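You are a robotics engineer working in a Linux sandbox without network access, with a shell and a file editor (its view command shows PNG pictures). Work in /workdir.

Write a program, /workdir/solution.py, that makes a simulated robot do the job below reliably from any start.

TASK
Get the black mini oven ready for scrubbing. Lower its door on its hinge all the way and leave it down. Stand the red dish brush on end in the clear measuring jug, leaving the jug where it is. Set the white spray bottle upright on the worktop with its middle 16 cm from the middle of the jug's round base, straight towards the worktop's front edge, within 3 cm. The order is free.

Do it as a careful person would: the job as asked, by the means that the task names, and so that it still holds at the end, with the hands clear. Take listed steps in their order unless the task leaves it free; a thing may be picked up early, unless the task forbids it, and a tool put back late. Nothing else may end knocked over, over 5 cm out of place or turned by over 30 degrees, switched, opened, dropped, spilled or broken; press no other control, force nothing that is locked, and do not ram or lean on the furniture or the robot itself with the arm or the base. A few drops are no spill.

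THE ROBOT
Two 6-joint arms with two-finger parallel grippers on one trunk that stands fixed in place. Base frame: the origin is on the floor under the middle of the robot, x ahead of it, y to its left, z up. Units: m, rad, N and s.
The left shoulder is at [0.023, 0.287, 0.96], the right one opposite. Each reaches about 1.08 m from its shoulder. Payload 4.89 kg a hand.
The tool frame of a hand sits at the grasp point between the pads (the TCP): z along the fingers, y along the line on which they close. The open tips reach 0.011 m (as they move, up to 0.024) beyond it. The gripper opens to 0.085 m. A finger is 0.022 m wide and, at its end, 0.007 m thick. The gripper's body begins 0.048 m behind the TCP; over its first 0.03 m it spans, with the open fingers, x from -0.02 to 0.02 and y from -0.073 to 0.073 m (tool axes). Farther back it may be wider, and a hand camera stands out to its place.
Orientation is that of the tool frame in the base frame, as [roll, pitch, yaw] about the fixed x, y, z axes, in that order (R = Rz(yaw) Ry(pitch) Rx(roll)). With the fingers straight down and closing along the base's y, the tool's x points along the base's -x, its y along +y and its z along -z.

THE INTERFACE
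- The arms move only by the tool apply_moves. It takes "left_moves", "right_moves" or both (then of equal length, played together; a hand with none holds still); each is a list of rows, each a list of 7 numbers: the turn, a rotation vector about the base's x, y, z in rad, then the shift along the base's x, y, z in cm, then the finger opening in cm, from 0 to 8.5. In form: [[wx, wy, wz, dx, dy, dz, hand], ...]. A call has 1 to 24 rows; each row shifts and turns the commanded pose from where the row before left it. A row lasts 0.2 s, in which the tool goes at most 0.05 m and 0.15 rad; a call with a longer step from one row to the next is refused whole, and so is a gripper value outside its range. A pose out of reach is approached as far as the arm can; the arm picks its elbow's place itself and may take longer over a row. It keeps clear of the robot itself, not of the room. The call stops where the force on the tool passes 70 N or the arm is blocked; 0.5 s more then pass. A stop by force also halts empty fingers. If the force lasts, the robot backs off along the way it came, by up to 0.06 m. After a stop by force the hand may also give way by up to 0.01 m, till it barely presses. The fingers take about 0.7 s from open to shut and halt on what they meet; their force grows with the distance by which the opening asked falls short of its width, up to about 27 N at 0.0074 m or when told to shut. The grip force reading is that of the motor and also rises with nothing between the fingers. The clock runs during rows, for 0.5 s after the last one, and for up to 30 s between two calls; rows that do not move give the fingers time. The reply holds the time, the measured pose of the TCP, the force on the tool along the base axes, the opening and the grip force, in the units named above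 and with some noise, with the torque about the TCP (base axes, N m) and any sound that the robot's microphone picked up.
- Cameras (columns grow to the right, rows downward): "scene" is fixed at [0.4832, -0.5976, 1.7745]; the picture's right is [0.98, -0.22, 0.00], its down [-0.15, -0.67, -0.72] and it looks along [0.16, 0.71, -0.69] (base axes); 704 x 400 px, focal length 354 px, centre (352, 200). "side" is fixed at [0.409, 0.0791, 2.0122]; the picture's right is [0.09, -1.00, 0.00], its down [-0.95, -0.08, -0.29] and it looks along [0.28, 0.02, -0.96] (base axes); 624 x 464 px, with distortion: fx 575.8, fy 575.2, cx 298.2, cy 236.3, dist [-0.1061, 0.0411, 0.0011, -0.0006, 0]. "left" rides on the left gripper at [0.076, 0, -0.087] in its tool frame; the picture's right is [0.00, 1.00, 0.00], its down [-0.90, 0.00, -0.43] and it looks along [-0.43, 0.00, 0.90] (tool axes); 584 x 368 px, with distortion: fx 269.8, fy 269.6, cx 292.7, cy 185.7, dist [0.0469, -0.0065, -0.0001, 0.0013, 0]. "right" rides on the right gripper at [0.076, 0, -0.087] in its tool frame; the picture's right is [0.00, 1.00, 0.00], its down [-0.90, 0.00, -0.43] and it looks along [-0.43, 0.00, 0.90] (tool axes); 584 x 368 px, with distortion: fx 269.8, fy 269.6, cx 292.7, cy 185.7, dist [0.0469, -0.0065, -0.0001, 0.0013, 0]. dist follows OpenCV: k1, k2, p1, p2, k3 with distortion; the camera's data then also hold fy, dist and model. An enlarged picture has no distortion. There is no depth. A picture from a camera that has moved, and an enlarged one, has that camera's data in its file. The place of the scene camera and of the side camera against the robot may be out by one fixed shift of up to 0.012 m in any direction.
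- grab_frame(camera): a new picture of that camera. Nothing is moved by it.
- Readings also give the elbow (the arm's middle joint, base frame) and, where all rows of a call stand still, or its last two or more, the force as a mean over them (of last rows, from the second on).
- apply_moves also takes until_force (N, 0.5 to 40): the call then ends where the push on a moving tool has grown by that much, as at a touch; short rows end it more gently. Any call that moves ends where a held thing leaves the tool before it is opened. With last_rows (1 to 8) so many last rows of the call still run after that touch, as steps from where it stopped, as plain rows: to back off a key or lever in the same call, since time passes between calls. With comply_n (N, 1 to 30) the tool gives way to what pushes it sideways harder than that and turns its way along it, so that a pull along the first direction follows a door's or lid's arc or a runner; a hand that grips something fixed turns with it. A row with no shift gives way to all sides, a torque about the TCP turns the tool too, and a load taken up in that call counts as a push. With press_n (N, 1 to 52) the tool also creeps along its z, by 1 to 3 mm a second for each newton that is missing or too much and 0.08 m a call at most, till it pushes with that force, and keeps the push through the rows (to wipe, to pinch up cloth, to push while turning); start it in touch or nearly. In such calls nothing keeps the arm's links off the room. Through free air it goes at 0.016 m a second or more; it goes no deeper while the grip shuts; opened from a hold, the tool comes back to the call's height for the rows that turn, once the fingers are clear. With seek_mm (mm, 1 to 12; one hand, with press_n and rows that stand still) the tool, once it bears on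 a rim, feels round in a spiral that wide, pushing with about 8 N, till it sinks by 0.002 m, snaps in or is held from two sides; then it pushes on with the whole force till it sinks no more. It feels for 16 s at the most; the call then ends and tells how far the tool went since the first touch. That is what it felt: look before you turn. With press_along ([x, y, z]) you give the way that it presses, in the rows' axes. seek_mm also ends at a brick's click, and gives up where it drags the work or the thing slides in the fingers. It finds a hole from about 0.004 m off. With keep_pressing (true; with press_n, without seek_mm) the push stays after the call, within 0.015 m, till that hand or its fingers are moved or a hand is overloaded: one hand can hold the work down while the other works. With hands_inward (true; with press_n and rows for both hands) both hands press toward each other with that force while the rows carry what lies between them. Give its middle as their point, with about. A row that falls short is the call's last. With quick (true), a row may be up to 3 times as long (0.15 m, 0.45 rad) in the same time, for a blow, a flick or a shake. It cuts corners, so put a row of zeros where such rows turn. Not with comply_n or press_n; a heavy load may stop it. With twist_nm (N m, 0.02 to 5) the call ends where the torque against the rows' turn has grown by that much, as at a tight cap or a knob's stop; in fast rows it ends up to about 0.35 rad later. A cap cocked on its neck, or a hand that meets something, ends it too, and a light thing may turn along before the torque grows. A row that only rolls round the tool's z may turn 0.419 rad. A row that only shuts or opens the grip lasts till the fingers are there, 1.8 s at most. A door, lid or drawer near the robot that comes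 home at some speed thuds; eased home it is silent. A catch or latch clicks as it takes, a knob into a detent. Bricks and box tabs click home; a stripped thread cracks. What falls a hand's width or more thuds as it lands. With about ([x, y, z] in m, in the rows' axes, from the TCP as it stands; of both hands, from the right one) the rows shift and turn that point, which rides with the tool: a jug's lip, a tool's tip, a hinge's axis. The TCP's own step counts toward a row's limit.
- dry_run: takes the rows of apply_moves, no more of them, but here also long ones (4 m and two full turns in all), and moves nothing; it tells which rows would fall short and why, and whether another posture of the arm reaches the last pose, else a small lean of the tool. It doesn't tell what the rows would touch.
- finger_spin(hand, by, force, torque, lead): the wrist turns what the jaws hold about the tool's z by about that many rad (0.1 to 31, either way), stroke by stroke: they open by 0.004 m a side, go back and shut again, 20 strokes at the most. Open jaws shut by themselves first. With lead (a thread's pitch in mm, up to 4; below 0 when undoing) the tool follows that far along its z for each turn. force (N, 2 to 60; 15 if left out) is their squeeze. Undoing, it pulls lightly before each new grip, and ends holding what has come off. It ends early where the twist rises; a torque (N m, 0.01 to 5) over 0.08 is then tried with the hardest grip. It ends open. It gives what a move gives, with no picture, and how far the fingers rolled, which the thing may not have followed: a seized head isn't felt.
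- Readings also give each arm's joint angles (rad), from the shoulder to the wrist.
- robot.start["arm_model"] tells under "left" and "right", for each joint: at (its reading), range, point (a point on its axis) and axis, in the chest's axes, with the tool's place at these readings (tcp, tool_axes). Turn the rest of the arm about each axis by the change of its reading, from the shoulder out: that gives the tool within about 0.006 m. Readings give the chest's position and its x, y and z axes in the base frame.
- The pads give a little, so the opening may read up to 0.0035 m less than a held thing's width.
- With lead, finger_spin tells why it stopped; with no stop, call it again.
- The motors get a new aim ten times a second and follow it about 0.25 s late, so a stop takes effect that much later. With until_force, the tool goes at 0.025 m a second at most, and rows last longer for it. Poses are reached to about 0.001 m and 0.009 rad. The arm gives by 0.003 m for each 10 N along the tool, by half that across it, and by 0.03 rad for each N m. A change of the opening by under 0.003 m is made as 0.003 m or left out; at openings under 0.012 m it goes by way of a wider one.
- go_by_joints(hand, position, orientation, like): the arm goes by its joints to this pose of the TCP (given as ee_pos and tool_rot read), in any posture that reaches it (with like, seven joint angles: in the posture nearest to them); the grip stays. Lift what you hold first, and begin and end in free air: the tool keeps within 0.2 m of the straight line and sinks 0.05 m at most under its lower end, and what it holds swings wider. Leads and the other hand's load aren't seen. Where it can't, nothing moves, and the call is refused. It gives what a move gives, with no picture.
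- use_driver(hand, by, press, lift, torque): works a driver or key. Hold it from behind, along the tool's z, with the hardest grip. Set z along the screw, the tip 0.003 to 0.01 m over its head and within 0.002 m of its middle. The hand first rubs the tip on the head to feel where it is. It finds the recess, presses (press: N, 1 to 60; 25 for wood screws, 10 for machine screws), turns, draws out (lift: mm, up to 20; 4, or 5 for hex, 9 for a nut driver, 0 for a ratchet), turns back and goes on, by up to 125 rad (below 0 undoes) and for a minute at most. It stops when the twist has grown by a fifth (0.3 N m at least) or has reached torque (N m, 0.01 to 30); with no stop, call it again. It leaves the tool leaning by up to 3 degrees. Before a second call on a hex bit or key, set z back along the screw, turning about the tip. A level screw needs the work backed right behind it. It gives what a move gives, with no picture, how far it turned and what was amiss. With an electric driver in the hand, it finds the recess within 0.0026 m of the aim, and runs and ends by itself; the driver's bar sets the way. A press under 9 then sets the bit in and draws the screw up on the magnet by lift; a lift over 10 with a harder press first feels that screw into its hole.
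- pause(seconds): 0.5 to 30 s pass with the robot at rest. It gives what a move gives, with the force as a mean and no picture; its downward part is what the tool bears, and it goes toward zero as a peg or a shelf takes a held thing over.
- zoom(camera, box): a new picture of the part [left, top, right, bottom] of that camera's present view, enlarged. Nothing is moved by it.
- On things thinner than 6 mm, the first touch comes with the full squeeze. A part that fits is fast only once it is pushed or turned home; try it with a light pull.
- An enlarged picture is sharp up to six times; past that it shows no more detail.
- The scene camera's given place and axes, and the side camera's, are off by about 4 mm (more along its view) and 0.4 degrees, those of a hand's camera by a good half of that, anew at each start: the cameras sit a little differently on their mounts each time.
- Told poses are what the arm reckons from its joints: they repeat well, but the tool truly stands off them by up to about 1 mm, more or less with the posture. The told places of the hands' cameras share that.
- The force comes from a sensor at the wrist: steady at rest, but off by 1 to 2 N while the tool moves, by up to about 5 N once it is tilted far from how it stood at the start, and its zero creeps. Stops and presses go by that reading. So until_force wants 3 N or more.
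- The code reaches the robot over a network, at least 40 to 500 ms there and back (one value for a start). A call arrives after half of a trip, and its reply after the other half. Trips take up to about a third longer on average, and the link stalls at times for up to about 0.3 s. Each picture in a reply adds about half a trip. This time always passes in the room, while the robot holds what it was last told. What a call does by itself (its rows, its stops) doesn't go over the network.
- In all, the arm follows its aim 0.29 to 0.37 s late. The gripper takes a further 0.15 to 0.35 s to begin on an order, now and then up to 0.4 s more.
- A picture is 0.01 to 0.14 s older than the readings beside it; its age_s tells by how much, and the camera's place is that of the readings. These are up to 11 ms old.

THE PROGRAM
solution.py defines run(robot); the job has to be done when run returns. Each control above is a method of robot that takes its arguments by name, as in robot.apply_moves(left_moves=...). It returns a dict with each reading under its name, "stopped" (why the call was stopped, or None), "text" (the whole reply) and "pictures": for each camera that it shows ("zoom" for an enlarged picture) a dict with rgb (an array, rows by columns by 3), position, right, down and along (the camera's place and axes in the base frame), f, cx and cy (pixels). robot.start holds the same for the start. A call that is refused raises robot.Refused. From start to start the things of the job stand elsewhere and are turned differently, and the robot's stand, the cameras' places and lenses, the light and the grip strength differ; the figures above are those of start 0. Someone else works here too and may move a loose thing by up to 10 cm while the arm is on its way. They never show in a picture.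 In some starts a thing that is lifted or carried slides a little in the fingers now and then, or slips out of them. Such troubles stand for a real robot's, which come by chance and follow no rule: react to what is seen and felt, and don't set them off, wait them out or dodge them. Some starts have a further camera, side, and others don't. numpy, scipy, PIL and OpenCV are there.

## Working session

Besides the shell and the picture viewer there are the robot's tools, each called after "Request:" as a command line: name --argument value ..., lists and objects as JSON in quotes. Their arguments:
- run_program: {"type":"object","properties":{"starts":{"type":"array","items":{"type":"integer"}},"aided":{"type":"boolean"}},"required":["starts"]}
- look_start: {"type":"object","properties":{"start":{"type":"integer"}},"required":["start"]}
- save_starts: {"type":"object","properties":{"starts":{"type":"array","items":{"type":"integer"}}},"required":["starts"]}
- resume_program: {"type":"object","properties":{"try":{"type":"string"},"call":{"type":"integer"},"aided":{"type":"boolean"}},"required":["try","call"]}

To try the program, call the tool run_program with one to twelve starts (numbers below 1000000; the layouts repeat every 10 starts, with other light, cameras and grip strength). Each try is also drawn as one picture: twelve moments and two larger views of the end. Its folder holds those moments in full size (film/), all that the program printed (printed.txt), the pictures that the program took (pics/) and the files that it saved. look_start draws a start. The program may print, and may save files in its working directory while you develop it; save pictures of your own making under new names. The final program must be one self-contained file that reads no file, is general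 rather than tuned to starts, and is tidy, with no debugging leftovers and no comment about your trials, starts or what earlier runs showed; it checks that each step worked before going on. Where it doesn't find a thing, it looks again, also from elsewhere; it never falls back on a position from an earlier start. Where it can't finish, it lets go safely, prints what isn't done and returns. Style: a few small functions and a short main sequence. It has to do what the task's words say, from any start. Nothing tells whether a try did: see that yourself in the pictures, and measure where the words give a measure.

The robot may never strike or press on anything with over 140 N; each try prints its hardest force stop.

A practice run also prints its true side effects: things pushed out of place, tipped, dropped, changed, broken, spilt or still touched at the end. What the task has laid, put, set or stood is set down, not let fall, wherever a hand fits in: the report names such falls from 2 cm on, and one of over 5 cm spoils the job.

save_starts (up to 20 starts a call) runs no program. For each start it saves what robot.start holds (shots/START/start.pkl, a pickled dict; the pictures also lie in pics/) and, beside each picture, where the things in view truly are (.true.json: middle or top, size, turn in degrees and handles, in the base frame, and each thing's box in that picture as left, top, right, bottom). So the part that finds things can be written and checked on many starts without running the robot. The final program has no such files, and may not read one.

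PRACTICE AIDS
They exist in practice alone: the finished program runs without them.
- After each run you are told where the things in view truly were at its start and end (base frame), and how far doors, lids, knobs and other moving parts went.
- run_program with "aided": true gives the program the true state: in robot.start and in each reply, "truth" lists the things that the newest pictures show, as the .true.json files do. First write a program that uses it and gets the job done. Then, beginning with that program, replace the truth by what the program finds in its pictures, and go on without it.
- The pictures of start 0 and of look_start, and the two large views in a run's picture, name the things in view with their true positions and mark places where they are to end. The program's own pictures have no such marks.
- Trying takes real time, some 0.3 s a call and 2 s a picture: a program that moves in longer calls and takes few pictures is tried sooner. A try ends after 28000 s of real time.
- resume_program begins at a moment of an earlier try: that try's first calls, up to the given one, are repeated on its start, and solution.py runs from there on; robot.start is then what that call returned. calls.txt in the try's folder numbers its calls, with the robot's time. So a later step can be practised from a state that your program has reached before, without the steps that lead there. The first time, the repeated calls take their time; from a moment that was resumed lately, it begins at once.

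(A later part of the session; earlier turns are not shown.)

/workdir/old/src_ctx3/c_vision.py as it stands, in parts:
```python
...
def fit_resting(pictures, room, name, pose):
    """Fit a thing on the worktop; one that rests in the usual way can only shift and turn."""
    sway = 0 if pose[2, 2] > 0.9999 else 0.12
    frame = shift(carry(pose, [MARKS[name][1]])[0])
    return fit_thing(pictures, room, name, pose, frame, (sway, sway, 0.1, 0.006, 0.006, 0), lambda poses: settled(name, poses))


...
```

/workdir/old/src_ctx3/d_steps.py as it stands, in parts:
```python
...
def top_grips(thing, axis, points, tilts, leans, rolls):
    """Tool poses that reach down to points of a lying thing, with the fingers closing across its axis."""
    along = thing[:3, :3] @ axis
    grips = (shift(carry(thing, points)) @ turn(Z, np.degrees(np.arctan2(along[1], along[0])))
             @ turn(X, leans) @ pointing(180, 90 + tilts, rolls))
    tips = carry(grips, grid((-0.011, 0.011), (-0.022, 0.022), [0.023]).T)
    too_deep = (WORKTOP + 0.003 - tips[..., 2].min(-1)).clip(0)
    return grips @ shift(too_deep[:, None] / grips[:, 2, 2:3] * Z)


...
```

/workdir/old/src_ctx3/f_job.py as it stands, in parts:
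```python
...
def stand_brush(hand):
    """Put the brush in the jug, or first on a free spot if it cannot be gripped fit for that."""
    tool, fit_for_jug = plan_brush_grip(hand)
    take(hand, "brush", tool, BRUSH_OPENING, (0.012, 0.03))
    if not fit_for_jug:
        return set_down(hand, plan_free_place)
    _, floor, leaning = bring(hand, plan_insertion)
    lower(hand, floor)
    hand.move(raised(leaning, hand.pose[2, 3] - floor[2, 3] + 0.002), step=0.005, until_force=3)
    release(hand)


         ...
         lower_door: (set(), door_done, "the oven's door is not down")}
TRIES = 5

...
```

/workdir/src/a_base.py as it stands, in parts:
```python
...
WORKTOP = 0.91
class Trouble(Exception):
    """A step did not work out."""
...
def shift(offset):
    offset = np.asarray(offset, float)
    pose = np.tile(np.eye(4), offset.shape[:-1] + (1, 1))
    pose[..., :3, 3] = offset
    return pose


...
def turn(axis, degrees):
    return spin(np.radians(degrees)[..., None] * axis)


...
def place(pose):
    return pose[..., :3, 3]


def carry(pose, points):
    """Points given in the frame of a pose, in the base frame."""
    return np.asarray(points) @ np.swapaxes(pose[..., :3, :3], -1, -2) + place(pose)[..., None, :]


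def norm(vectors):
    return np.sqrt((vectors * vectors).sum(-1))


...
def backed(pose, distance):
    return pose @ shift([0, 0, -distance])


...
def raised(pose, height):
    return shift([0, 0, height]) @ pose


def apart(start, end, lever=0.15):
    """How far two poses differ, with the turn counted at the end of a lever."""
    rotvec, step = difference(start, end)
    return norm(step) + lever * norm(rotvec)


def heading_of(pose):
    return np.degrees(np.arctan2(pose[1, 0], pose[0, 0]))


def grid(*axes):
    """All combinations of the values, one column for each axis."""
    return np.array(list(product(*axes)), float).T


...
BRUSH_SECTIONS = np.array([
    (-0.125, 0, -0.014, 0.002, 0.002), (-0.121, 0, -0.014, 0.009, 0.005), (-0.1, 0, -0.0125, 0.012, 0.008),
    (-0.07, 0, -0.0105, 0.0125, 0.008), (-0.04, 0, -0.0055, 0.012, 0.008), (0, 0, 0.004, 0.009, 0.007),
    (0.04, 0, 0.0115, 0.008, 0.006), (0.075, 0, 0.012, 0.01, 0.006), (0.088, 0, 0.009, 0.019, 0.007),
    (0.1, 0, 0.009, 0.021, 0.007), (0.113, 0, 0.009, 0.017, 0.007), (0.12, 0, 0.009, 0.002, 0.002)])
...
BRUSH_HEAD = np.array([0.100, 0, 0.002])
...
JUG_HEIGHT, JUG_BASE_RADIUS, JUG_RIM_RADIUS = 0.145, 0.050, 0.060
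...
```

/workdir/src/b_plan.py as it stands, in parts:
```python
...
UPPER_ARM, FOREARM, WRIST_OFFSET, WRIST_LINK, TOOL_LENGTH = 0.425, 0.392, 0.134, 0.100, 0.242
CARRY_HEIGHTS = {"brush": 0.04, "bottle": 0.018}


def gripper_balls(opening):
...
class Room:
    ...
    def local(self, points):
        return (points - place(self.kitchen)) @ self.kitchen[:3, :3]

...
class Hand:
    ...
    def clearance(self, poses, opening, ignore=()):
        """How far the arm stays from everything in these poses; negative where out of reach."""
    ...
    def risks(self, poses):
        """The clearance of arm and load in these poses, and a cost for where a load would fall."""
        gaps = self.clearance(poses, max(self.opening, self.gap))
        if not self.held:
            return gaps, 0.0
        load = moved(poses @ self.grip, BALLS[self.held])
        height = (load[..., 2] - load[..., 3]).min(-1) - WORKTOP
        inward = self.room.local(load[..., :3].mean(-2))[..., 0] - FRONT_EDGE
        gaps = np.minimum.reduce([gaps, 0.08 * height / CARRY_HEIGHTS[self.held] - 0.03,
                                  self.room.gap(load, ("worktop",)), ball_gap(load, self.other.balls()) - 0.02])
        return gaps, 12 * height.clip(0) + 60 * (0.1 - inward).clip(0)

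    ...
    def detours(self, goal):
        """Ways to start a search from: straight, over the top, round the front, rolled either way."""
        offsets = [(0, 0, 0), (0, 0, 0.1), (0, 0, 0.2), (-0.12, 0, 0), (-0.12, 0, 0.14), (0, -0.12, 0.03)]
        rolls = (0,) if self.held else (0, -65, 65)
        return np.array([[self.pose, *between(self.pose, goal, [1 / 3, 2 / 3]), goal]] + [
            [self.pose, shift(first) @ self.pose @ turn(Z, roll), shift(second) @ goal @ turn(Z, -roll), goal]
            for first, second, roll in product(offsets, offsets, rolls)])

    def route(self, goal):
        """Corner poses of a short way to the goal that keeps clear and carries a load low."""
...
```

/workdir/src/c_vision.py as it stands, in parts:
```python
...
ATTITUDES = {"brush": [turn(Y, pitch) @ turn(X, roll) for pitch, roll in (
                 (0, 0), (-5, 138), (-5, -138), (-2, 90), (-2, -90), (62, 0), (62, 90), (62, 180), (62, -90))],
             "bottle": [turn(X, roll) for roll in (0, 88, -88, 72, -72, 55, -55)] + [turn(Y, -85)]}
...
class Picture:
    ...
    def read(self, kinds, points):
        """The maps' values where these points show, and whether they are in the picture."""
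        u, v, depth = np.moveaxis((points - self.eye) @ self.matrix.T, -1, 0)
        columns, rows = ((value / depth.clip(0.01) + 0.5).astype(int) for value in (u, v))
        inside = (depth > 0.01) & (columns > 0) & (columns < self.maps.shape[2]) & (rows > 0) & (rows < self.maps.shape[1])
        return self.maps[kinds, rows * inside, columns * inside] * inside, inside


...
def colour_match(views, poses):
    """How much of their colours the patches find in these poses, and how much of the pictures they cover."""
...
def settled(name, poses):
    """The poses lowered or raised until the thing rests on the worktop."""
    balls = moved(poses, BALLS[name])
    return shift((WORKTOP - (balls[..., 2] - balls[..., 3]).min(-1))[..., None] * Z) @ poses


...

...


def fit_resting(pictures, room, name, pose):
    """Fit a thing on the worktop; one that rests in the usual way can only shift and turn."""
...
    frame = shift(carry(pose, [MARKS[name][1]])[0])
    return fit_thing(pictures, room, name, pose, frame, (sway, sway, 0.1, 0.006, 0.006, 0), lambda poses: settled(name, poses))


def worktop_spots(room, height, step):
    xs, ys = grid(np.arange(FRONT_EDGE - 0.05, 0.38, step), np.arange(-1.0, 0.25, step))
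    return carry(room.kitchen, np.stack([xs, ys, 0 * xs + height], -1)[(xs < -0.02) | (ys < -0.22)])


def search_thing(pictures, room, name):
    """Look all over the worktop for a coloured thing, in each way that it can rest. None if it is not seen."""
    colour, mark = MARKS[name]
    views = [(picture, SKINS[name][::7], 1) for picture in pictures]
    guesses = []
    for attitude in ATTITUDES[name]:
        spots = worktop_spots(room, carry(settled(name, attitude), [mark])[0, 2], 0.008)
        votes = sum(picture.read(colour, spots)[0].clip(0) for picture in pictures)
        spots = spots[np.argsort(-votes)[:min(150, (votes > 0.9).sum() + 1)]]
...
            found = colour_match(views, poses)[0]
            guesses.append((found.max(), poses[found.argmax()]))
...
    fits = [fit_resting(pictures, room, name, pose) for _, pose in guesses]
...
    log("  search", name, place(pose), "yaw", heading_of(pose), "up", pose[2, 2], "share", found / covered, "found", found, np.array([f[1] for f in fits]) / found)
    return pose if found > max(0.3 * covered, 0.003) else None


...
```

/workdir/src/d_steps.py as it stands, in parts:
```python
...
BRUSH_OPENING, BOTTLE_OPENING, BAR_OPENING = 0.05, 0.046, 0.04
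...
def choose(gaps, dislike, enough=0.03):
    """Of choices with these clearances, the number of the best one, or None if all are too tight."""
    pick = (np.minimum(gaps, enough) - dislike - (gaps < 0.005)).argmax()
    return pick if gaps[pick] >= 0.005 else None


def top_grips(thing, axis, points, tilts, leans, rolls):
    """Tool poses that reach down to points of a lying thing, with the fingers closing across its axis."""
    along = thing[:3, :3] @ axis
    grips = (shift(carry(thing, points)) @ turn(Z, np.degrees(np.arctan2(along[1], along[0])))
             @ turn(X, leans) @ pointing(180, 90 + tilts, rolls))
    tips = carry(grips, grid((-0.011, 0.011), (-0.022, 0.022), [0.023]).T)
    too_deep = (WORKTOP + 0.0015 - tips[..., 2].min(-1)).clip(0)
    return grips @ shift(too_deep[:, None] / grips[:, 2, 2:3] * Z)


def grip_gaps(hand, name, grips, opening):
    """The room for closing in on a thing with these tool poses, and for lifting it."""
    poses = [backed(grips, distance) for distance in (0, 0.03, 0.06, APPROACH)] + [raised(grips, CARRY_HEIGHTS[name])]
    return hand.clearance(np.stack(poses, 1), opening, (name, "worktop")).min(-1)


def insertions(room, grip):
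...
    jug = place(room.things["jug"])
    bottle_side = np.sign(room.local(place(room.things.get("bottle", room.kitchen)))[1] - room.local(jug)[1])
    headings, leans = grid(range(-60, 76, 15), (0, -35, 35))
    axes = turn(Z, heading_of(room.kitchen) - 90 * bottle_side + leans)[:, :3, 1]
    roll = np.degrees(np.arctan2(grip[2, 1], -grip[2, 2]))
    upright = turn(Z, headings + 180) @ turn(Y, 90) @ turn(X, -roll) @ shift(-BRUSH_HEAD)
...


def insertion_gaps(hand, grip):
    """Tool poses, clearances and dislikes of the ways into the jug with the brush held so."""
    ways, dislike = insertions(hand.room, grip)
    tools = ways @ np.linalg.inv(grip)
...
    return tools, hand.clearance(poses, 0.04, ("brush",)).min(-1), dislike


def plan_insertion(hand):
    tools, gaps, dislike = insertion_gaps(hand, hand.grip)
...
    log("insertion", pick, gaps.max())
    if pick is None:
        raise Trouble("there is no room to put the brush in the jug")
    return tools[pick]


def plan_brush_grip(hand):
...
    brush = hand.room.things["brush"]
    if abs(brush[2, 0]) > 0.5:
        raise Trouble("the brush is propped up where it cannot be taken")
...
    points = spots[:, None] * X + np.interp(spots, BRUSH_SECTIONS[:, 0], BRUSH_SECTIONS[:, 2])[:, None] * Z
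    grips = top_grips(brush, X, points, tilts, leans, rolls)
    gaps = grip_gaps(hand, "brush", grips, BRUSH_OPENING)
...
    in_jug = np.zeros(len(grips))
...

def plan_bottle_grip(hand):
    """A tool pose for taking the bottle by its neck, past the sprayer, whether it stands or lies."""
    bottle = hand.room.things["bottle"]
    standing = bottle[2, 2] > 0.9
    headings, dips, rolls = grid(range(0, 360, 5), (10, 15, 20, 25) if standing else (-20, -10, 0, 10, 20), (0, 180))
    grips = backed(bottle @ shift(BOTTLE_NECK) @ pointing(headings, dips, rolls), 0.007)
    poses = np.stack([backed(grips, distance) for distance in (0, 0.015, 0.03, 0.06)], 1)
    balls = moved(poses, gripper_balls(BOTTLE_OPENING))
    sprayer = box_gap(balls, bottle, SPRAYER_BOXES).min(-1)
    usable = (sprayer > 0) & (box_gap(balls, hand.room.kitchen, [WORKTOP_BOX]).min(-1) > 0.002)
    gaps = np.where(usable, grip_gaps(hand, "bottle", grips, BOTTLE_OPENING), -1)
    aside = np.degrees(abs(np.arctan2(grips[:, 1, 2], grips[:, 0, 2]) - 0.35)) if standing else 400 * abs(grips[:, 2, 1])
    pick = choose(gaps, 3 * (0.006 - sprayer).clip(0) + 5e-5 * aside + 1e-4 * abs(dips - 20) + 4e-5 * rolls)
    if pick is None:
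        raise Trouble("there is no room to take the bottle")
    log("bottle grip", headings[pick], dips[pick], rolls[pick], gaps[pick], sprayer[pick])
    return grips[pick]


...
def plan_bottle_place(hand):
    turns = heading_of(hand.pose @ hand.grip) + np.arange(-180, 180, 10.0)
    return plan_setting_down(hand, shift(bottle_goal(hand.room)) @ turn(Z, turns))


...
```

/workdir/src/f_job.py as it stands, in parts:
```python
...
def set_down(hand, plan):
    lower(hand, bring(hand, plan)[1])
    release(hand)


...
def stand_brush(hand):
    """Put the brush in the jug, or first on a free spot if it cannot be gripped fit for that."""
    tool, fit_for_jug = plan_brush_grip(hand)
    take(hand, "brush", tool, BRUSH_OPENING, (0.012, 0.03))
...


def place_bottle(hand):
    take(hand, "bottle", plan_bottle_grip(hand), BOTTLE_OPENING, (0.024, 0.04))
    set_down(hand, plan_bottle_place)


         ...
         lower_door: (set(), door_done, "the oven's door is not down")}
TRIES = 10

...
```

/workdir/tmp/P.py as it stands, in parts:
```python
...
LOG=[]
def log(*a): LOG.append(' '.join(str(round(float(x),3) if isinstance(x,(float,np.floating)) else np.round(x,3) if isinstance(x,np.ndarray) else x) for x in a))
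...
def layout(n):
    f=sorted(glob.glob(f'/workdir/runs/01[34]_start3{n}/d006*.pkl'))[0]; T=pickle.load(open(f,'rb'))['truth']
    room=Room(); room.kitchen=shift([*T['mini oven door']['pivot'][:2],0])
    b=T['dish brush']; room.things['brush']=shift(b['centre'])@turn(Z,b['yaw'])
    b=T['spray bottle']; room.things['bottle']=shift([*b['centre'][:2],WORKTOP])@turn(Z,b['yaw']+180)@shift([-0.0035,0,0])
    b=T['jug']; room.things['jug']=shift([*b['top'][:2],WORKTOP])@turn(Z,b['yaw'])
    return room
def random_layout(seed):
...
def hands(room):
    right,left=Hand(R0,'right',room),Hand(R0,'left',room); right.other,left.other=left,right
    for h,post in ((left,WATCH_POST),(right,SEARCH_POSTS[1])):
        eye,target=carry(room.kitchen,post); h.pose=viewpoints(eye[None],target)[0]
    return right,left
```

```bash
cd /workdir && python3 - <<'E'
p='src/d_steps.py'; s=open(p).read()
s=s.replace("too_deep = (WORKTOP + 0.003 - tips","too_deep = (WORKTOP + 0.0015 - tips")
old=s[s.index('def insertions'):s.index('def plan_bottle_grip')]
new='''def insertions(room, grip):
    """Poses of the brush, held so, over the jug and on its floor, leaning away from the bottle; and their dislike."""
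    jug = place(room.things["jug"])
    bottle_side = np.sign(room.local(place(room.things.get("bottle", room.kitchen)))[1] - room.local(jug)[1])
    headings, leans = grid(range(-60, 76, 15), (0, -35, 35))
    axes = turn(Z, heading_of(room.kitchen) - 90 * bottle_side + leans)[:, :3, 1]
    roll = np.degrees(np.arctan2(grip[2, 1], -grip[2, 2]))
    upright = turn(Z, headings + 180) @ turn(Y, 90) @ turn(X, -roll) @ shift(-BRUSH_HEAD)
    floors = shift(jug + 0.029 * Z) @ turn(axes, 10) @ upright
    return np.stack([raised(floors, JUG_HEIGHT + 0.025), floors], 1), 4e-5 * (abs(headings - 10) + abs(leans))


def insertion_gaps(hand, grip):
    """Tool poses, clearances and dislikes of the ways into the jug with the brush held so."""
    ways, dislike = insertions(hand.room, grip)
    tools = ways @ np.linalg.inv(grip)
    poses = np.concatenate([tools, backed(tools[:, 1:], 0.02), backed(tools[:, 1:], 0.07)], 1)
    return tools, hand.clearance(poses, 0.04, ("brush",)).min(-1), dislike


def plan_insertion(hand):
    tools, gaps, dislike = insertion_gaps(hand, hand.grip)
    pick = choose(gaps, dislike + 0.02 * apart(hand.pose, tools[:, 0]).clip(0, 0.12), 0.015)
    log("insertion", pick, gaps.max())
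    if pick is None:
        raise Trouble("there is no room to put the brush in the jug")
    return tools[pick]


def plan_brush_grip(hand):
    """A tool pose that takes the brush deep between the pads, and whether it can go into the jug when held so."""
    brush = hand.room.things["brush"]
    if abs(brush[2, 0]) > 0.5:
        raise Trouble("the brush is propped up where it cannot be taken")
    spots, tilts, leans, rolls = grid((-0.08, -0.06, -0.047, -0.02, 0, 0.025), (-25, 0, 15, 28, 40), (0, -12, 12, -24, 24), (0, 180))
    points = spots[:, None] * X + np.interp(spots, BRUSH_SECTIONS[:, 0], BRUSH_SECTIONS[:, 2])[:, None] * Z
    grips = top_grips(brush, X, points, tilts, leans, rolls)
    gaps = grip_gaps(hand, "brush", grips, BRUSH_OPENING)
    shallow = norm(carry(brush, points) - place(grips))
    dislike = 4 * (shallow - 0.01).clip(0) + 8e-4 * abs(leans) + 3e-4 * abs(tilts - 20) + 4e-5 * rolls
    in_jug = np.zeros(len(grips))
    for i in np.flatnonzero((gaps > 0.005) & (spots < -0.04) & (tilts >= 0) & (abs(leans) < 20) & (shallow < 0.021)):
        in_jug[i] = min(insertion_gaps(hand, np.linalg.inv(grips[i]) @ brush)[1].max(), 0.015)
    fit = in_jug > 0.01
    pick = choose(gaps, dislike - in_jug - 0.1 * fit + 0.1 * abs(spots) * ~fit)
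    if pick is None:
        raise Trouble("there is no room to take the brush")
    log("brush grip", hand.side, spots[pick], tilts[pick], leans[pick], rolls[pick], gaps[pick], in_jug[pick], shallow[pick])
    return grips[pick], fit[pick]


'''
s=s.replace(old,new); open(p,'w').write(s)

p='src/f_job.py'; s=open(p).read()
old=s[s.index('    if not fit_for_jug:'):s.index('def place_bottle')]
s=s.replace(old,'''    set_down(hand, plan_insertion if fit_for_jug else plan_free_place)


''')
s=s.replace("TRIES = 5","TRIES = 10")
open(p,'w').write(s)

p='src/c_vision.py'; s=open(p).read()
old=s[s.index('    guesses = []\n'):s.index('    log("  search", name')]
new='''    guesses = []
    for attitude in ATTITUDES[name]:
        spots = worktop_spots(room, carry(settled(name, attitude), [mark])[0, 2], 0.008)
        votes = sum(picture.read(colour, spots)[0].clip(0) for picture in pictures)
        spots = spots[np.argsort(-votes)[:min(150, (votes > 0.9).sum() + 1)]]
        for headings in np.arange(0, 360, 6).reshape(2, -1):
            poses = (shift(spots)[:, None] @ turn(Z, headings) @ attitude @ shift(-mark)).reshape(-1, 4, 4)
            found = colour_match(views, poses)[0]
            guesses.append((found.max(), poses[found.argmax()]))
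    guesses = guesses[:2] + sorted(guesses[2:], key=lambda guess: -guess[0])[:4]
    fits = [fit_resting(pictures, room, name, pose) for _, pose in guesses]
    pose, found, covered = max(fits, key=lambda fit: fit[1] * (1.06 if rests_as_usual(fit[0]) else 1))
'''
s=s.replace(old,new)
s=s.replace('''def fit_resting(pictures, room, name, pose):''','''def rests_as_usual(pose):
    return pose[2, 2] > 0.9999


def fit_resting(pictures, room, name, pose):''').replace("sway = 0 if pose[2, 2] > 0.9999 else 0.12","sway = 0 if rests_as_usual(pose) else 0.12")
open(p,'w').write(s)
E
cat > tmp/i2.py <<'E'
exec(open('/workdir/tmp/P.py').read())
for n in list(range(10))+list(range(100,125)):
    room=layout(n) if n<10 else random_layout(n); right,left=hands(room); LOG.clear(); t=time.time()
    try: plan_brush_grip(right)
    except Trouble as e: LOG.append(str(e))
    print(n,room.local(place(room.things['brush']))[:2],round(heading_of(room.things['brush'])),LOG,round(time.time()-t,1))
E
python3 tmp/i2.py
```

```text
0 [-0.136 -0.44 ] 104 ['brush grip right -0.047 0.0 0.0 0.0 0.043 0.011 0.011'] 0.4
1 [-0.164 -0.433] 121 ['brush grip right -0.047 0.0 0.0 0.0 0.041 0.011 0.011'] 0.3
2 [-0.147 -0.283] 36 ['brush grip right -0.047 0.0 0.0 0.0 0.045 0.011 0.011'] 0.3
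3 [ 0.024 -0.373] 140 ['brush grip right -0.047 0.0 -12.0 0.0 0.042 0.014 0.016'] 0.1
4 [-0.102 -0.169] 147 ['brush grip right 0.025 0.0 0.0 0.0 0.034 0.0 0.0'] 0.1
5 [-0.046 -0.362] -167 ['brush grip right -0.047 0.0 0.0 0.0 0.044 0.011 0.011'] 0.1
6 [-0.021 -0.488] -126 ['brush grip right -0.047 0.0 0.0 0.0 0.028 0.011 0.011'] 0.1
7 [-0.055 -0.496] -117 ['brush grip right -0.047 0.0 0.0 0.0 0.044 0.011 0.011'] 0.2
8 [-0.097 -0.427] 61 ['brush grip right -0.047 0.0 0.0 0.0 0.044 0.011 0.011'] 0.3
9 [-0.098 -0.259] 65 ['brush grip right -0.047 0.0 0.0 0.0 0.034 0.011 0.011'] 0.3
100 [-0.034 -0.306] 178 ['brush grip right -0.047 0.0 -12.0 0.0 0.036 0.014 0.016'] 0.1
101 [-0.148 -0.42 ] 123 ['brush grip right -0.047 0.0 0.0 0.0 0.044 0.011 0.011'] 0.3
102 [-0.13  -0.278] 69 ['brush grip right -0.047 0.0 0.0 0.0 0.045 0.011 0.011'] 0.3
103 [-0.099 -0.255] 72 ['brush grip right -0.047 0.0 0.0 0.0 0.038 0.011 0.011'] 0.3
104 [-0.006 -0.355] 52 ['brush grip right -0.047 0.0 0.0 0.0 0.044 0.011 0.011'] 0.3
105 [-0.113 -0.416] 20 ['brush grip right -0.047 15.0 0.0 180.0 0.045 0.015 0.014'] 0.2
106 [-0.092 -0.443] -64 ['brush grip right -0.047 0.0 0.0 0.0 0.044 0.011 0.011'] 0.3
107 [-0.133 -0.34 ] -128 ['brush grip right -0.047 0.0 0.0 0.0 0.05 0.011 0.011'] 0.2
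108 [-0.095 -0.397] -56 ['brush grip right -0.047 0.0 0.0 0.0 0.044 0.011 0.011'] 0.3
109 [-0.159 -0.25 ] 101 ['brush grip right -0.047 0.0 0.0 0.0 0.06 0.011 0.011'] 0.3
110 [-0.057 -0.264] -22 ['brush grip right -0.047 0.0 0.0 0.0 0.034 0.011 0.011'] 0.3
111 [ 0.022 -0.337] 150 ['brush grip right -0.047 0.0 0.0 0.0 0.044 0.011 0.011'] 0.2
112 [ 0.014 -0.415] -67 ['brush grip right -0.047 15.0 0.0 0.0 0.026 0.015 0.014'] 0.2
113 [-0.131 -0.491] -136 ['brush grip right -0.047 0.0 0.0 0.0 0.044 0.011 0.011'] 0.3
114 [-0.069 -0.315] 141 ['brush grip right -0.047 0.0 0.0 0.0 0.044 0.011 0.011'] 0.2
115 [-0.107 -0.312] -123 ['brush grip right -0.047 0.0 0.0 0.0 0.016 0.011 0.011'] 0.1
116 [-0.062 -0.329] -147 ['brush grip right -0.047 0.0 0.0 0.0 0.037 0.011 0.011'] 0.1
117 [-0.013 -0.363] -115 ['brush grip right -0.047 0.0 0.0 0.0 0.042 0.011 0.011'] 0.1
118 [-0.06  -0.276] 1 ['brush grip right -0.047 0.0 0.0 0.0 0.039 0.011 0.011'] 0.3
119 [-0.042 -0.513] 22 ['brush grip right -0.047 0.0 0.0 0.0 0.044 0.011 0.011'] 0.3
120 [-0.046 -0.371] 173 ['brush grip right -0.047 0.0 0.0 0.0 0.008 0.011 0.011'] 0.1
121 [-0.067 -0.365] -103 ['brush grip right -0.047 0.0 0.0 0.0 0.047 0.011 0.011'] 0.1
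122 [-0.087 -0.16 ] -75 ['brush grip right -0.047 0.0 0.0 0.0 0.015 0.011 0.011'] 0.2
123 [-0.004 -0.268] 154 ['brush grip right -0.06 0.0 0.0 0.0 0.01 0.015 0.013'] 0.1
124 [-0.075 -0.41 ] -72 ['brush grip right -0.047 0.0 0.0 0.0 0.044 0.011 0.011'] 0.3
```

```bash
cd /workdir && sed -i 's/(-25, 0, 15, 28, 40), (0, -12, 12, -24, 24), (0, 180))/(-25, -8, 10, 24, 40), (0, -12, 12, -24, 24), (0, 180))/' src/d_steps.py && cat > tmp/i3.py <<'E'
exec(open('/workdir/tmp/P.py').read())
def brush_in(room):
    j=place(room.things['jug']); room.things['brush']=shift(j+[0,0.02,0.029])@turn(X,28)@turn(Z,190)@turn(Y,90)@shift(-BRUSH_HEAD)
ns=[int(a) for a in sys.argv[1:]] or list(range(10))+list(range(100,115))
for n in ns:
    room=layout(n) if n<10 else random_layout(n); right,left=hands(room); LOG.clear(); t=time.time(); brush_in(room)
    info=f"{n} K{place(room.kitchen)[:2]} jug{room.local(place(room.things['jug']))[:2]} bottle{room.local(place(room.things['bottle']))[:2]}"
    try:
        tool=plan_bottle_grip(right); right.held='bottle'; right.grip=np.linalg.inv(tool)@room.things.pop('bottle'); right.pose=raised(tool,0.018); right.gap=0.03; right.opening=0
        way=plan_bottle_place(right); r=right.route(way[0])
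        P=np.array([right.pose]+list(r))@right.grip
        print(info,LOG[0][12:], '| h',np.round((place(P)[:,2]-WORKTOP)*1000),'yaw',[round(heading_of(p)) for p in P],LOG[-1][12:33],round(time.time()-t,1))
    except Trouble as e: print(info,e,LOG)
E
python3 tmp/i3.py
```

```text
0 K[0.727 0.27 ] jug[ 0.03  -0.405] bottle[ 0.132 -0.321] 5.0 20.0 0.0 0.031 0.008 | h [ 18. 160. 173.  18.] yaw [90, 93, 96, 90] gap 0.013 cost 2.642  4.1
1 K[0.777 0.27 ] jug[ 0.023 -0.468] bottle[ 0.109 -0.321] 320.0 25.0 180.0 0.034 0.005 | h [18. 34. 17. 18.] yaw [90, 93, 90, 90] gap 0.029 cost 0.599  2.1
2 K[0.777 0.27 ] jug[ 0.107 -0.487] bottle[ 0.168 -0.31 ] 340.0 25.0 180.0 0.034 0.006 | h [18. 16. 26. 18.] yaw [90, 91, 90, 90] gap 0.031 cost 0.436  2.2
3 K[0.827 0.27 ] jug[ 0.103 -0.598] bottle[ 0.197 -0.414] 320.0 25.0 180.0 0.038 0.005 | h [18. 21. 26. 18.] yaw [90, 91, 90, 90] gap 0.044 cost 0.461  2.1
4 K[0.727 0.32 ] jug[ 0.162 -0.476] bottle[ 0.192 -0.288] 325.0 20.0 180.0 0.033 0.008 | h [18. 25. 35. 18.] yaw [90, 90, 91, 90] gap 0.012 cost 0.622  2.1
5 K[0.727 0.32 ] jug[ 0.081 -0.507] bottle[ 0.198 -0.482] 355.0 25.0 0.0 0.02 0.004 | h [ 18. 162. 192.  18.] yaw [90, 63, 56, 90] gap 0.023 cost 2.218  2.0
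6 K[0.777 0.37 ] jug[ 0.156 -0.498] bottle[ 0.199 -0.288] 320.0 20.0 0.0 0.026 0.006 | h [18. 34. 14. 18.] yaw [90, 90, 91, 90] gap 0.012 cost 0.508  2.1
7 K[0.777 0.32 ] jug[ 0.157 -0.498] bottle[ 0.193 -0.304] 325.0 20.0 180.0 0.033 0.008 | h [18. 21. 28. 18.] yaw [90, 90, 88, 90] gap 0.025 cost 0.433  2.1
8 K[0.627 0.32 ] jug[ 0.078 -0.504] bottle[ 0.187 -0.283] 10.0 25.0 0.0 0.042 0.004 | h [18. 36. 40. 18.] yaw [90, 88, 86, 90] gap 0.012 cost 0.679  2.1
9 K[0.827 0.22 ] jug[ 0.141 -0.533] bottle[ 0.2   -0.347] 320.0 20.0 180.0 0.03 0.006 | h [18. 18. 18. 18.] yaw [90, 90, 90, 90] gap 0.038 cost 0.404  2.1
100 K[0.795 0.311] jug[ 0.197 -0.52 ] bottle[ 0.176 -0.33 ] 325.0 20.0 0.0 0.046 0.008 | h [18. 15. 21. 18.] yaw [90, 89, 88, 90] gap 0.038 cost 0.309  2.2
101 K[0.818 0.271] jug[ 0.148 -0.511] bottle[ 0.161 -0.355] 320.0 20.0 180.0 0.033 0.006 | h [18. 18. 18. 18.] yaw [90, 90, 90, 90] gap 0.03 cost 0.386 [ 2.1
102 K[0.654 0.31 ] jug[ 0.061 -0.519] bottle[ 0.198 -0.368] 5.0 20.0 0.0 0.038 0.008 | h [18. 70. 46. 18.] yaw [90, 96, 85, 70] gap 0.036 cost 0.821  2.0
103 K[0.686 0.248] jug[ 0.077 -0.44 ] bottle[ 0.203 -0.388] 0.0 20.0 0.0 0.035 0.008 | h [18. 47. 89. 18.] yaw [90, 100, 100, 90] gap 0.018 cost 1.703  3.9
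104 K[0.796 0.328] jug[ 0.082 -0.542] bottle[ 0.145 -0.31 ] 320.0 20.0 0.0 0.028 0.006 | h [18. 18. 29. 18.] yaw [90, 90, 90, 90] gap 0.03 cost 0.461 [ 2.1
105 K[0.754 0.379] jug[ 0.146 -0.471] bottle[ 0.141 -0.321] 325.0 20.0 180.0 0.033 0.008 | h [18. 18. 18. 18.] yaw [90, 90, 90, 90] gap 0.024 cost 0.404  2.0
106 K[0.826 0.217] jug[ 0.068 -0.495] bottle[ 0.216 -0.383] 315.0 25.0 180.0 0.017 0.003 | h [18. 32. 38. 18.] yaw [90, 88, 91, 90] gap 0.03 cost 0.605 [ 2.1
107 K[0.756 0.291] jug[ 0.182 -0.545] bottle[ 0.135 -0.331] 325.0 20.0 0.0 0.081 0.008 | h [18. 18.] yaw [90, 90] .779 -0.254  0.91 ] 9 0.2
108 K[0.8   0.317] jug[ 0.068 -0.464] bottle[ 0.176 -0.333] 320.0 25.0 180.0 0.028 0.005 | h [ 18. 122. 116.  18.] yaw [90, 90, 92, 90] gap 0.024 cost 1.094  2.1
109 K[0.734 0.353] jug[ 0.092 -0.452] bottle[ 0.2   -0.311] 320.0 25.0 180.0 0.022 0.005 | h [18. 57. 38. 18.] yaw [90, 98, 95, 90] gap 0.024 cost 0.923  2.2
110 K[0.815 0.297] jug[ 0.129 -0.523] bottle[ 0.108 -0.324] 325.0 20.0 0.0 0.052 0.008 | h [18. 16. 20. 18.] yaw [90, 93, 90, 90] gap 0.042 cost 0.334  2.1
111 K[0.652 0.239] jug[ 0.161 -0.549] bottle[ 0.203 -0.338] 320.0 25.0 0.0 0.028 0.005 | h [18. 23. 24. 18.] yaw [90, 90, 90, 90] gap 0.037 cost 0.415  2.1
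112 K[0.644 0.354] jug[ 0.17  -0.558] bottle[ 0.109 -0.34 ] 325.0 20.0 0.0 0.081 0.008 | h [18. 18.] yaw [90, 90] .654 -0.204  0.91 ] 9 0.2
113 K[0.635 0.236] jug[ 0.135 -0.523] bottle[ 0.181 -0.335] 320.0 20.0 180.0 0.034 0.006 | h [18. 22. 18. 18.] yaw [90, 89, 84, 80] gap 0.04 cost 0.412 [ 2.0
114 K[0.773 0.234] jug[ 0.115 -0.461] bottle[ 0.173 -0.323] 320.0 25.0 180.0 0.034 0.005 | h [18. 36. 21. 18.] yaw [90, 89, 89, 90] gap 0.021 cost 0.708  2.1
```

```bash
cd /workdir && python3 - <<'E'
p='src/b_plan.py'; s=open(p).read()
s=s.replace('''        """Ways to start a search from: straight, over the top, round the front, rolled either way."""
        offsets = [(0, 0, 0), (0, 0, 0.1), (0, 0, 0.2), (-0.12, 0, 0), (-0.12, 0, 0.14), (0, -0.12, 0.03)]
''','''        """Ways to start a search from: straight, over the top, round the front or a side, rolled either way."""
        offsets = [(0, 0, 0), (0, 0, 0.1), (0, 0, 0.2), (-0.12, 0, 0), (-0.12, 0, 0.14), (0, -0.12, 0.03)]
        if self.held == "bottle":
            offsets += [(0, y, 0) for y in (0.04, 0.08, 0.12, 0.16, -0.2)]
''')
s=s.replace('''return gaps, 12 * height.clip(0) + 60 * (0.1 - inward).clip(0)''','''return gaps, FALL_COSTS[self.held] * height.clip(0) + 60 * (0.1 - inward).clip(0)''')
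s=s.replace('''CARRY_HEIGHTS = {"brush": 0.04, "bottle": 0.018}
''','''CARRY_HEIGHTS = {"brush": 0.04, "bottle": 0.018}
FALL_COSTS = {"brush": 12, "bottle": 60}
''')
open(p,'w').write(s)
E
python3 tmp/i3.py
```

```text
0 K[0.727 0.27 ] jug[ 0.03  -0.405] bottle[ 0.132 -0.321] 5.0 20.0 0.0 0.031 0.008 | h [18. 16. 48. 18.] yaw [90, 82, 65, 90] gap 0.019 cost 2.617  2.7
1 K[0.777 0.27 ] jug[ 0.023 -0.468] bottle[ 0.109 -0.321] 320.0 25.0 180.0 0.034 0.005 | h [18. 12. 22. 18.] yaw [90, 88, 90, 90] gap 0.025 cost 0.881  2.5
2 K[0.777 0.27 ] jug[ 0.107 -0.487] bottle[ 0.168 -0.31 ] 340.0 25.0 180.0 0.034 0.006 | h [18. 14. 18. 18.] yaw [90, 89, 92, 90] gap 0.031 cost 0.752  2.4
3 K[0.827 0.27 ] jug[ 0.103 -0.598] bottle[ 0.197 -0.414] 320.0 25.0 180.0 0.038 0.005 | h [18. 15. 16. 18.] yaw [90, 91, 90, 90] gap 0.038 cost 0.75 [ 2.4
4 K[0.727 0.32 ] jug[ 0.162 -0.476] bottle[ 0.192 -0.288] 325.0 20.0 180.0 0.033 0.008 | h [18. 19. 17. 18.] yaw [90, 91, 91, 90] gap 0.012 cost 0.865  2.4
5 K[0.727 0.32 ] jug[ 0.081 -0.507] bottle[ 0.198 -0.482] 355.0 25.0 0.0 0.02 0.004 | h [18. 32. 41. 18.] yaw [90, 90, 90, 90] gap 0.028 cost 1.572  2.2
6 K[0.777 0.37 ] jug[ 0.156 -0.498] bottle[ 0.199 -0.288] 320.0 20.0 0.0 0.026 0.006 | h [18. 17. 18. 18.] yaw [90, 90, 91, 90] gap 0.012 cost 0.848  2.3
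7 K[0.777 0.32 ] jug[ 0.157 -0.498] bottle[ 0.193 -0.304] 325.0 20.0 180.0 0.033 0.008 | h [18. 18. 18. 18.] yaw [90, 90, 90, 90] gap 0.025 cost 0.729  2.2
8 K[0.627 0.32 ] jug[ 0.078 -0.504] bottle[ 0.187 -0.283] 10.0 25.0 0.0 0.042 0.004 | h [18. 37. 22. 18.] yaw [90, 88, 92, 90] gap 0.012 cost 1.38 [ 2.2
9 K[0.827 0.22 ] jug[ 0.141 -0.533] bottle[ 0.2   -0.347] 320.0 20.0 180.0 0.03 0.006 | h [18. 15. 16. 18.] yaw [90, 91, 90, 90] gap 0.038 cost 0.674  2.3
100 K[0.795 0.311] jug[ 0.197 -0.52 ] bottle[ 0.176 -0.33 ] 325.0 20.0 0.0 0.046 0.008 | h [18. 18. 18. 18.] yaw [90, 90, 90, 90] gap 0.035 cost 0.52 [ 2.3
101 K[0.818 0.271] jug[ 0.148 -0.511] bottle[ 0.161 -0.355] 320.0 20.0 180.0 0.033 0.006 | h [18. 18. 18. 18.] yaw [90, 90, 90, 90] gap 0.03 cost 0.632 [ 2.2
102 K[0.654 0.31 ] jug[ 0.061 -0.519] bottle[ 0.198 -0.368] 5.0 20.0 0.0 0.038 0.008 | h [18. 49. 43. 18.] yaw [90, 95, 87, 70] gap 0.032 cost 1.701  2.5
103 K[0.686 0.248] jug[ 0.077 -0.44 ] bottle[ 0.203 -0.388] 0.0 20.0 0.0 0.035 0.008 | h [ 18.  79. 164.  18.] yaw [90, 100, 100, 90] gap 0.01 cost 4.904 [ 2.6
104 K[0.796 0.328] jug[ 0.082 -0.542] bottle[ 0.145 -0.31 ] 320.0 20.0 0.0 0.028 0.006 | h [18. 18. 18. 18.] yaw [90, 90, 90, 90] gap 0.03 cost 0.758 [ 2.5
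105 K[0.754 0.379] jug[ 0.146 -0.471] bottle[ 0.141 -0.321] 325.0 20.0 180.0 0.033 0.008 | h [18. 16. 14. 18.] yaw [90, 90, 89, 90] gap 0.024 cost 0.635  2.3
106 K[0.826 0.217] jug[ 0.068 -0.495] bottle[ 0.216 -0.383] 315.0 25.0 180.0 0.017 0.003 | h [18. 17. 16. 18.] yaw [90, 89, 92, 90] gap 0.03 cost 0.948 [ 2.5
107 K[0.756 0.291] jug[ 0.182 -0.545] bottle[ 0.135 -0.331] 325.0 20.0 0.0 0.081 0.008 | h [18. 18.] yaw [90, 90] .779 -0.254  0.91 ] 9 0.2
108 K[0.8   0.317] jug[ 0.068 -0.464] bottle[ 0.176 -0.333] 320.0 25.0 180.0 0.028 0.005 | h [18. 18. 15. 18.] yaw [90, 83, 85, 90] gap 0.025 cost 1.009  2.5
109 K[0.734 0.353] jug[ 0.092 -0.452] bottle[ 0.2   -0.311] 320.0 25.0 180.0 0.022 0.005 | h [18. 13. 16. 18.] yaw [90, 92, 88, 90] gap 0.019 cost 1.126  2.5
110 K[0.815 0.297] jug[ 0.129 -0.523] bottle[ 0.108 -0.324] 325.0 20.0 0.0 0.052 0.008 | h [18. 18. 18. 18.] yaw [90, 90, 90, 90] gap 0.036 cost 0.527  2.5
111 K[0.652 0.239] jug[ 0.161 -0.549] bottle[ 0.203 -0.338] 320.0 25.0 0.0 0.028 0.005 | h [18. 18. 18. 18.] yaw [90, 90, 90, 90] gap 0.03 cost 0.699 [ 2.6
112 K[0.644 0.354] jug[ 0.17  -0.558] bottle[ 0.109 -0.34 ] 325.0 20.0 0.0 0.081 0.008 | h [18. 18.] yaw [90, 90] .654 -0.204  0.91 ] 9 0.2
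113 K[0.635 0.236] jug[ 0.135 -0.523] bottle[ 0.181 -0.335] 320.0 20.0 180.0 0.034 0.006 | h [18. 16. 16. 18.] yaw [90, 83, 81, 80] gap 0.039 cost 0.691  2.5
114 K[0.773 0.234] jug[ 0.115 -0.461] bottle[ 0.173 -0.323] 320.0 25.0 180.0 0.034 0.005 | h [18. 22. 23. 18.] yaw [90, 90, 89, 90] gap 0.02 cost 1.057 [ 2.5
```

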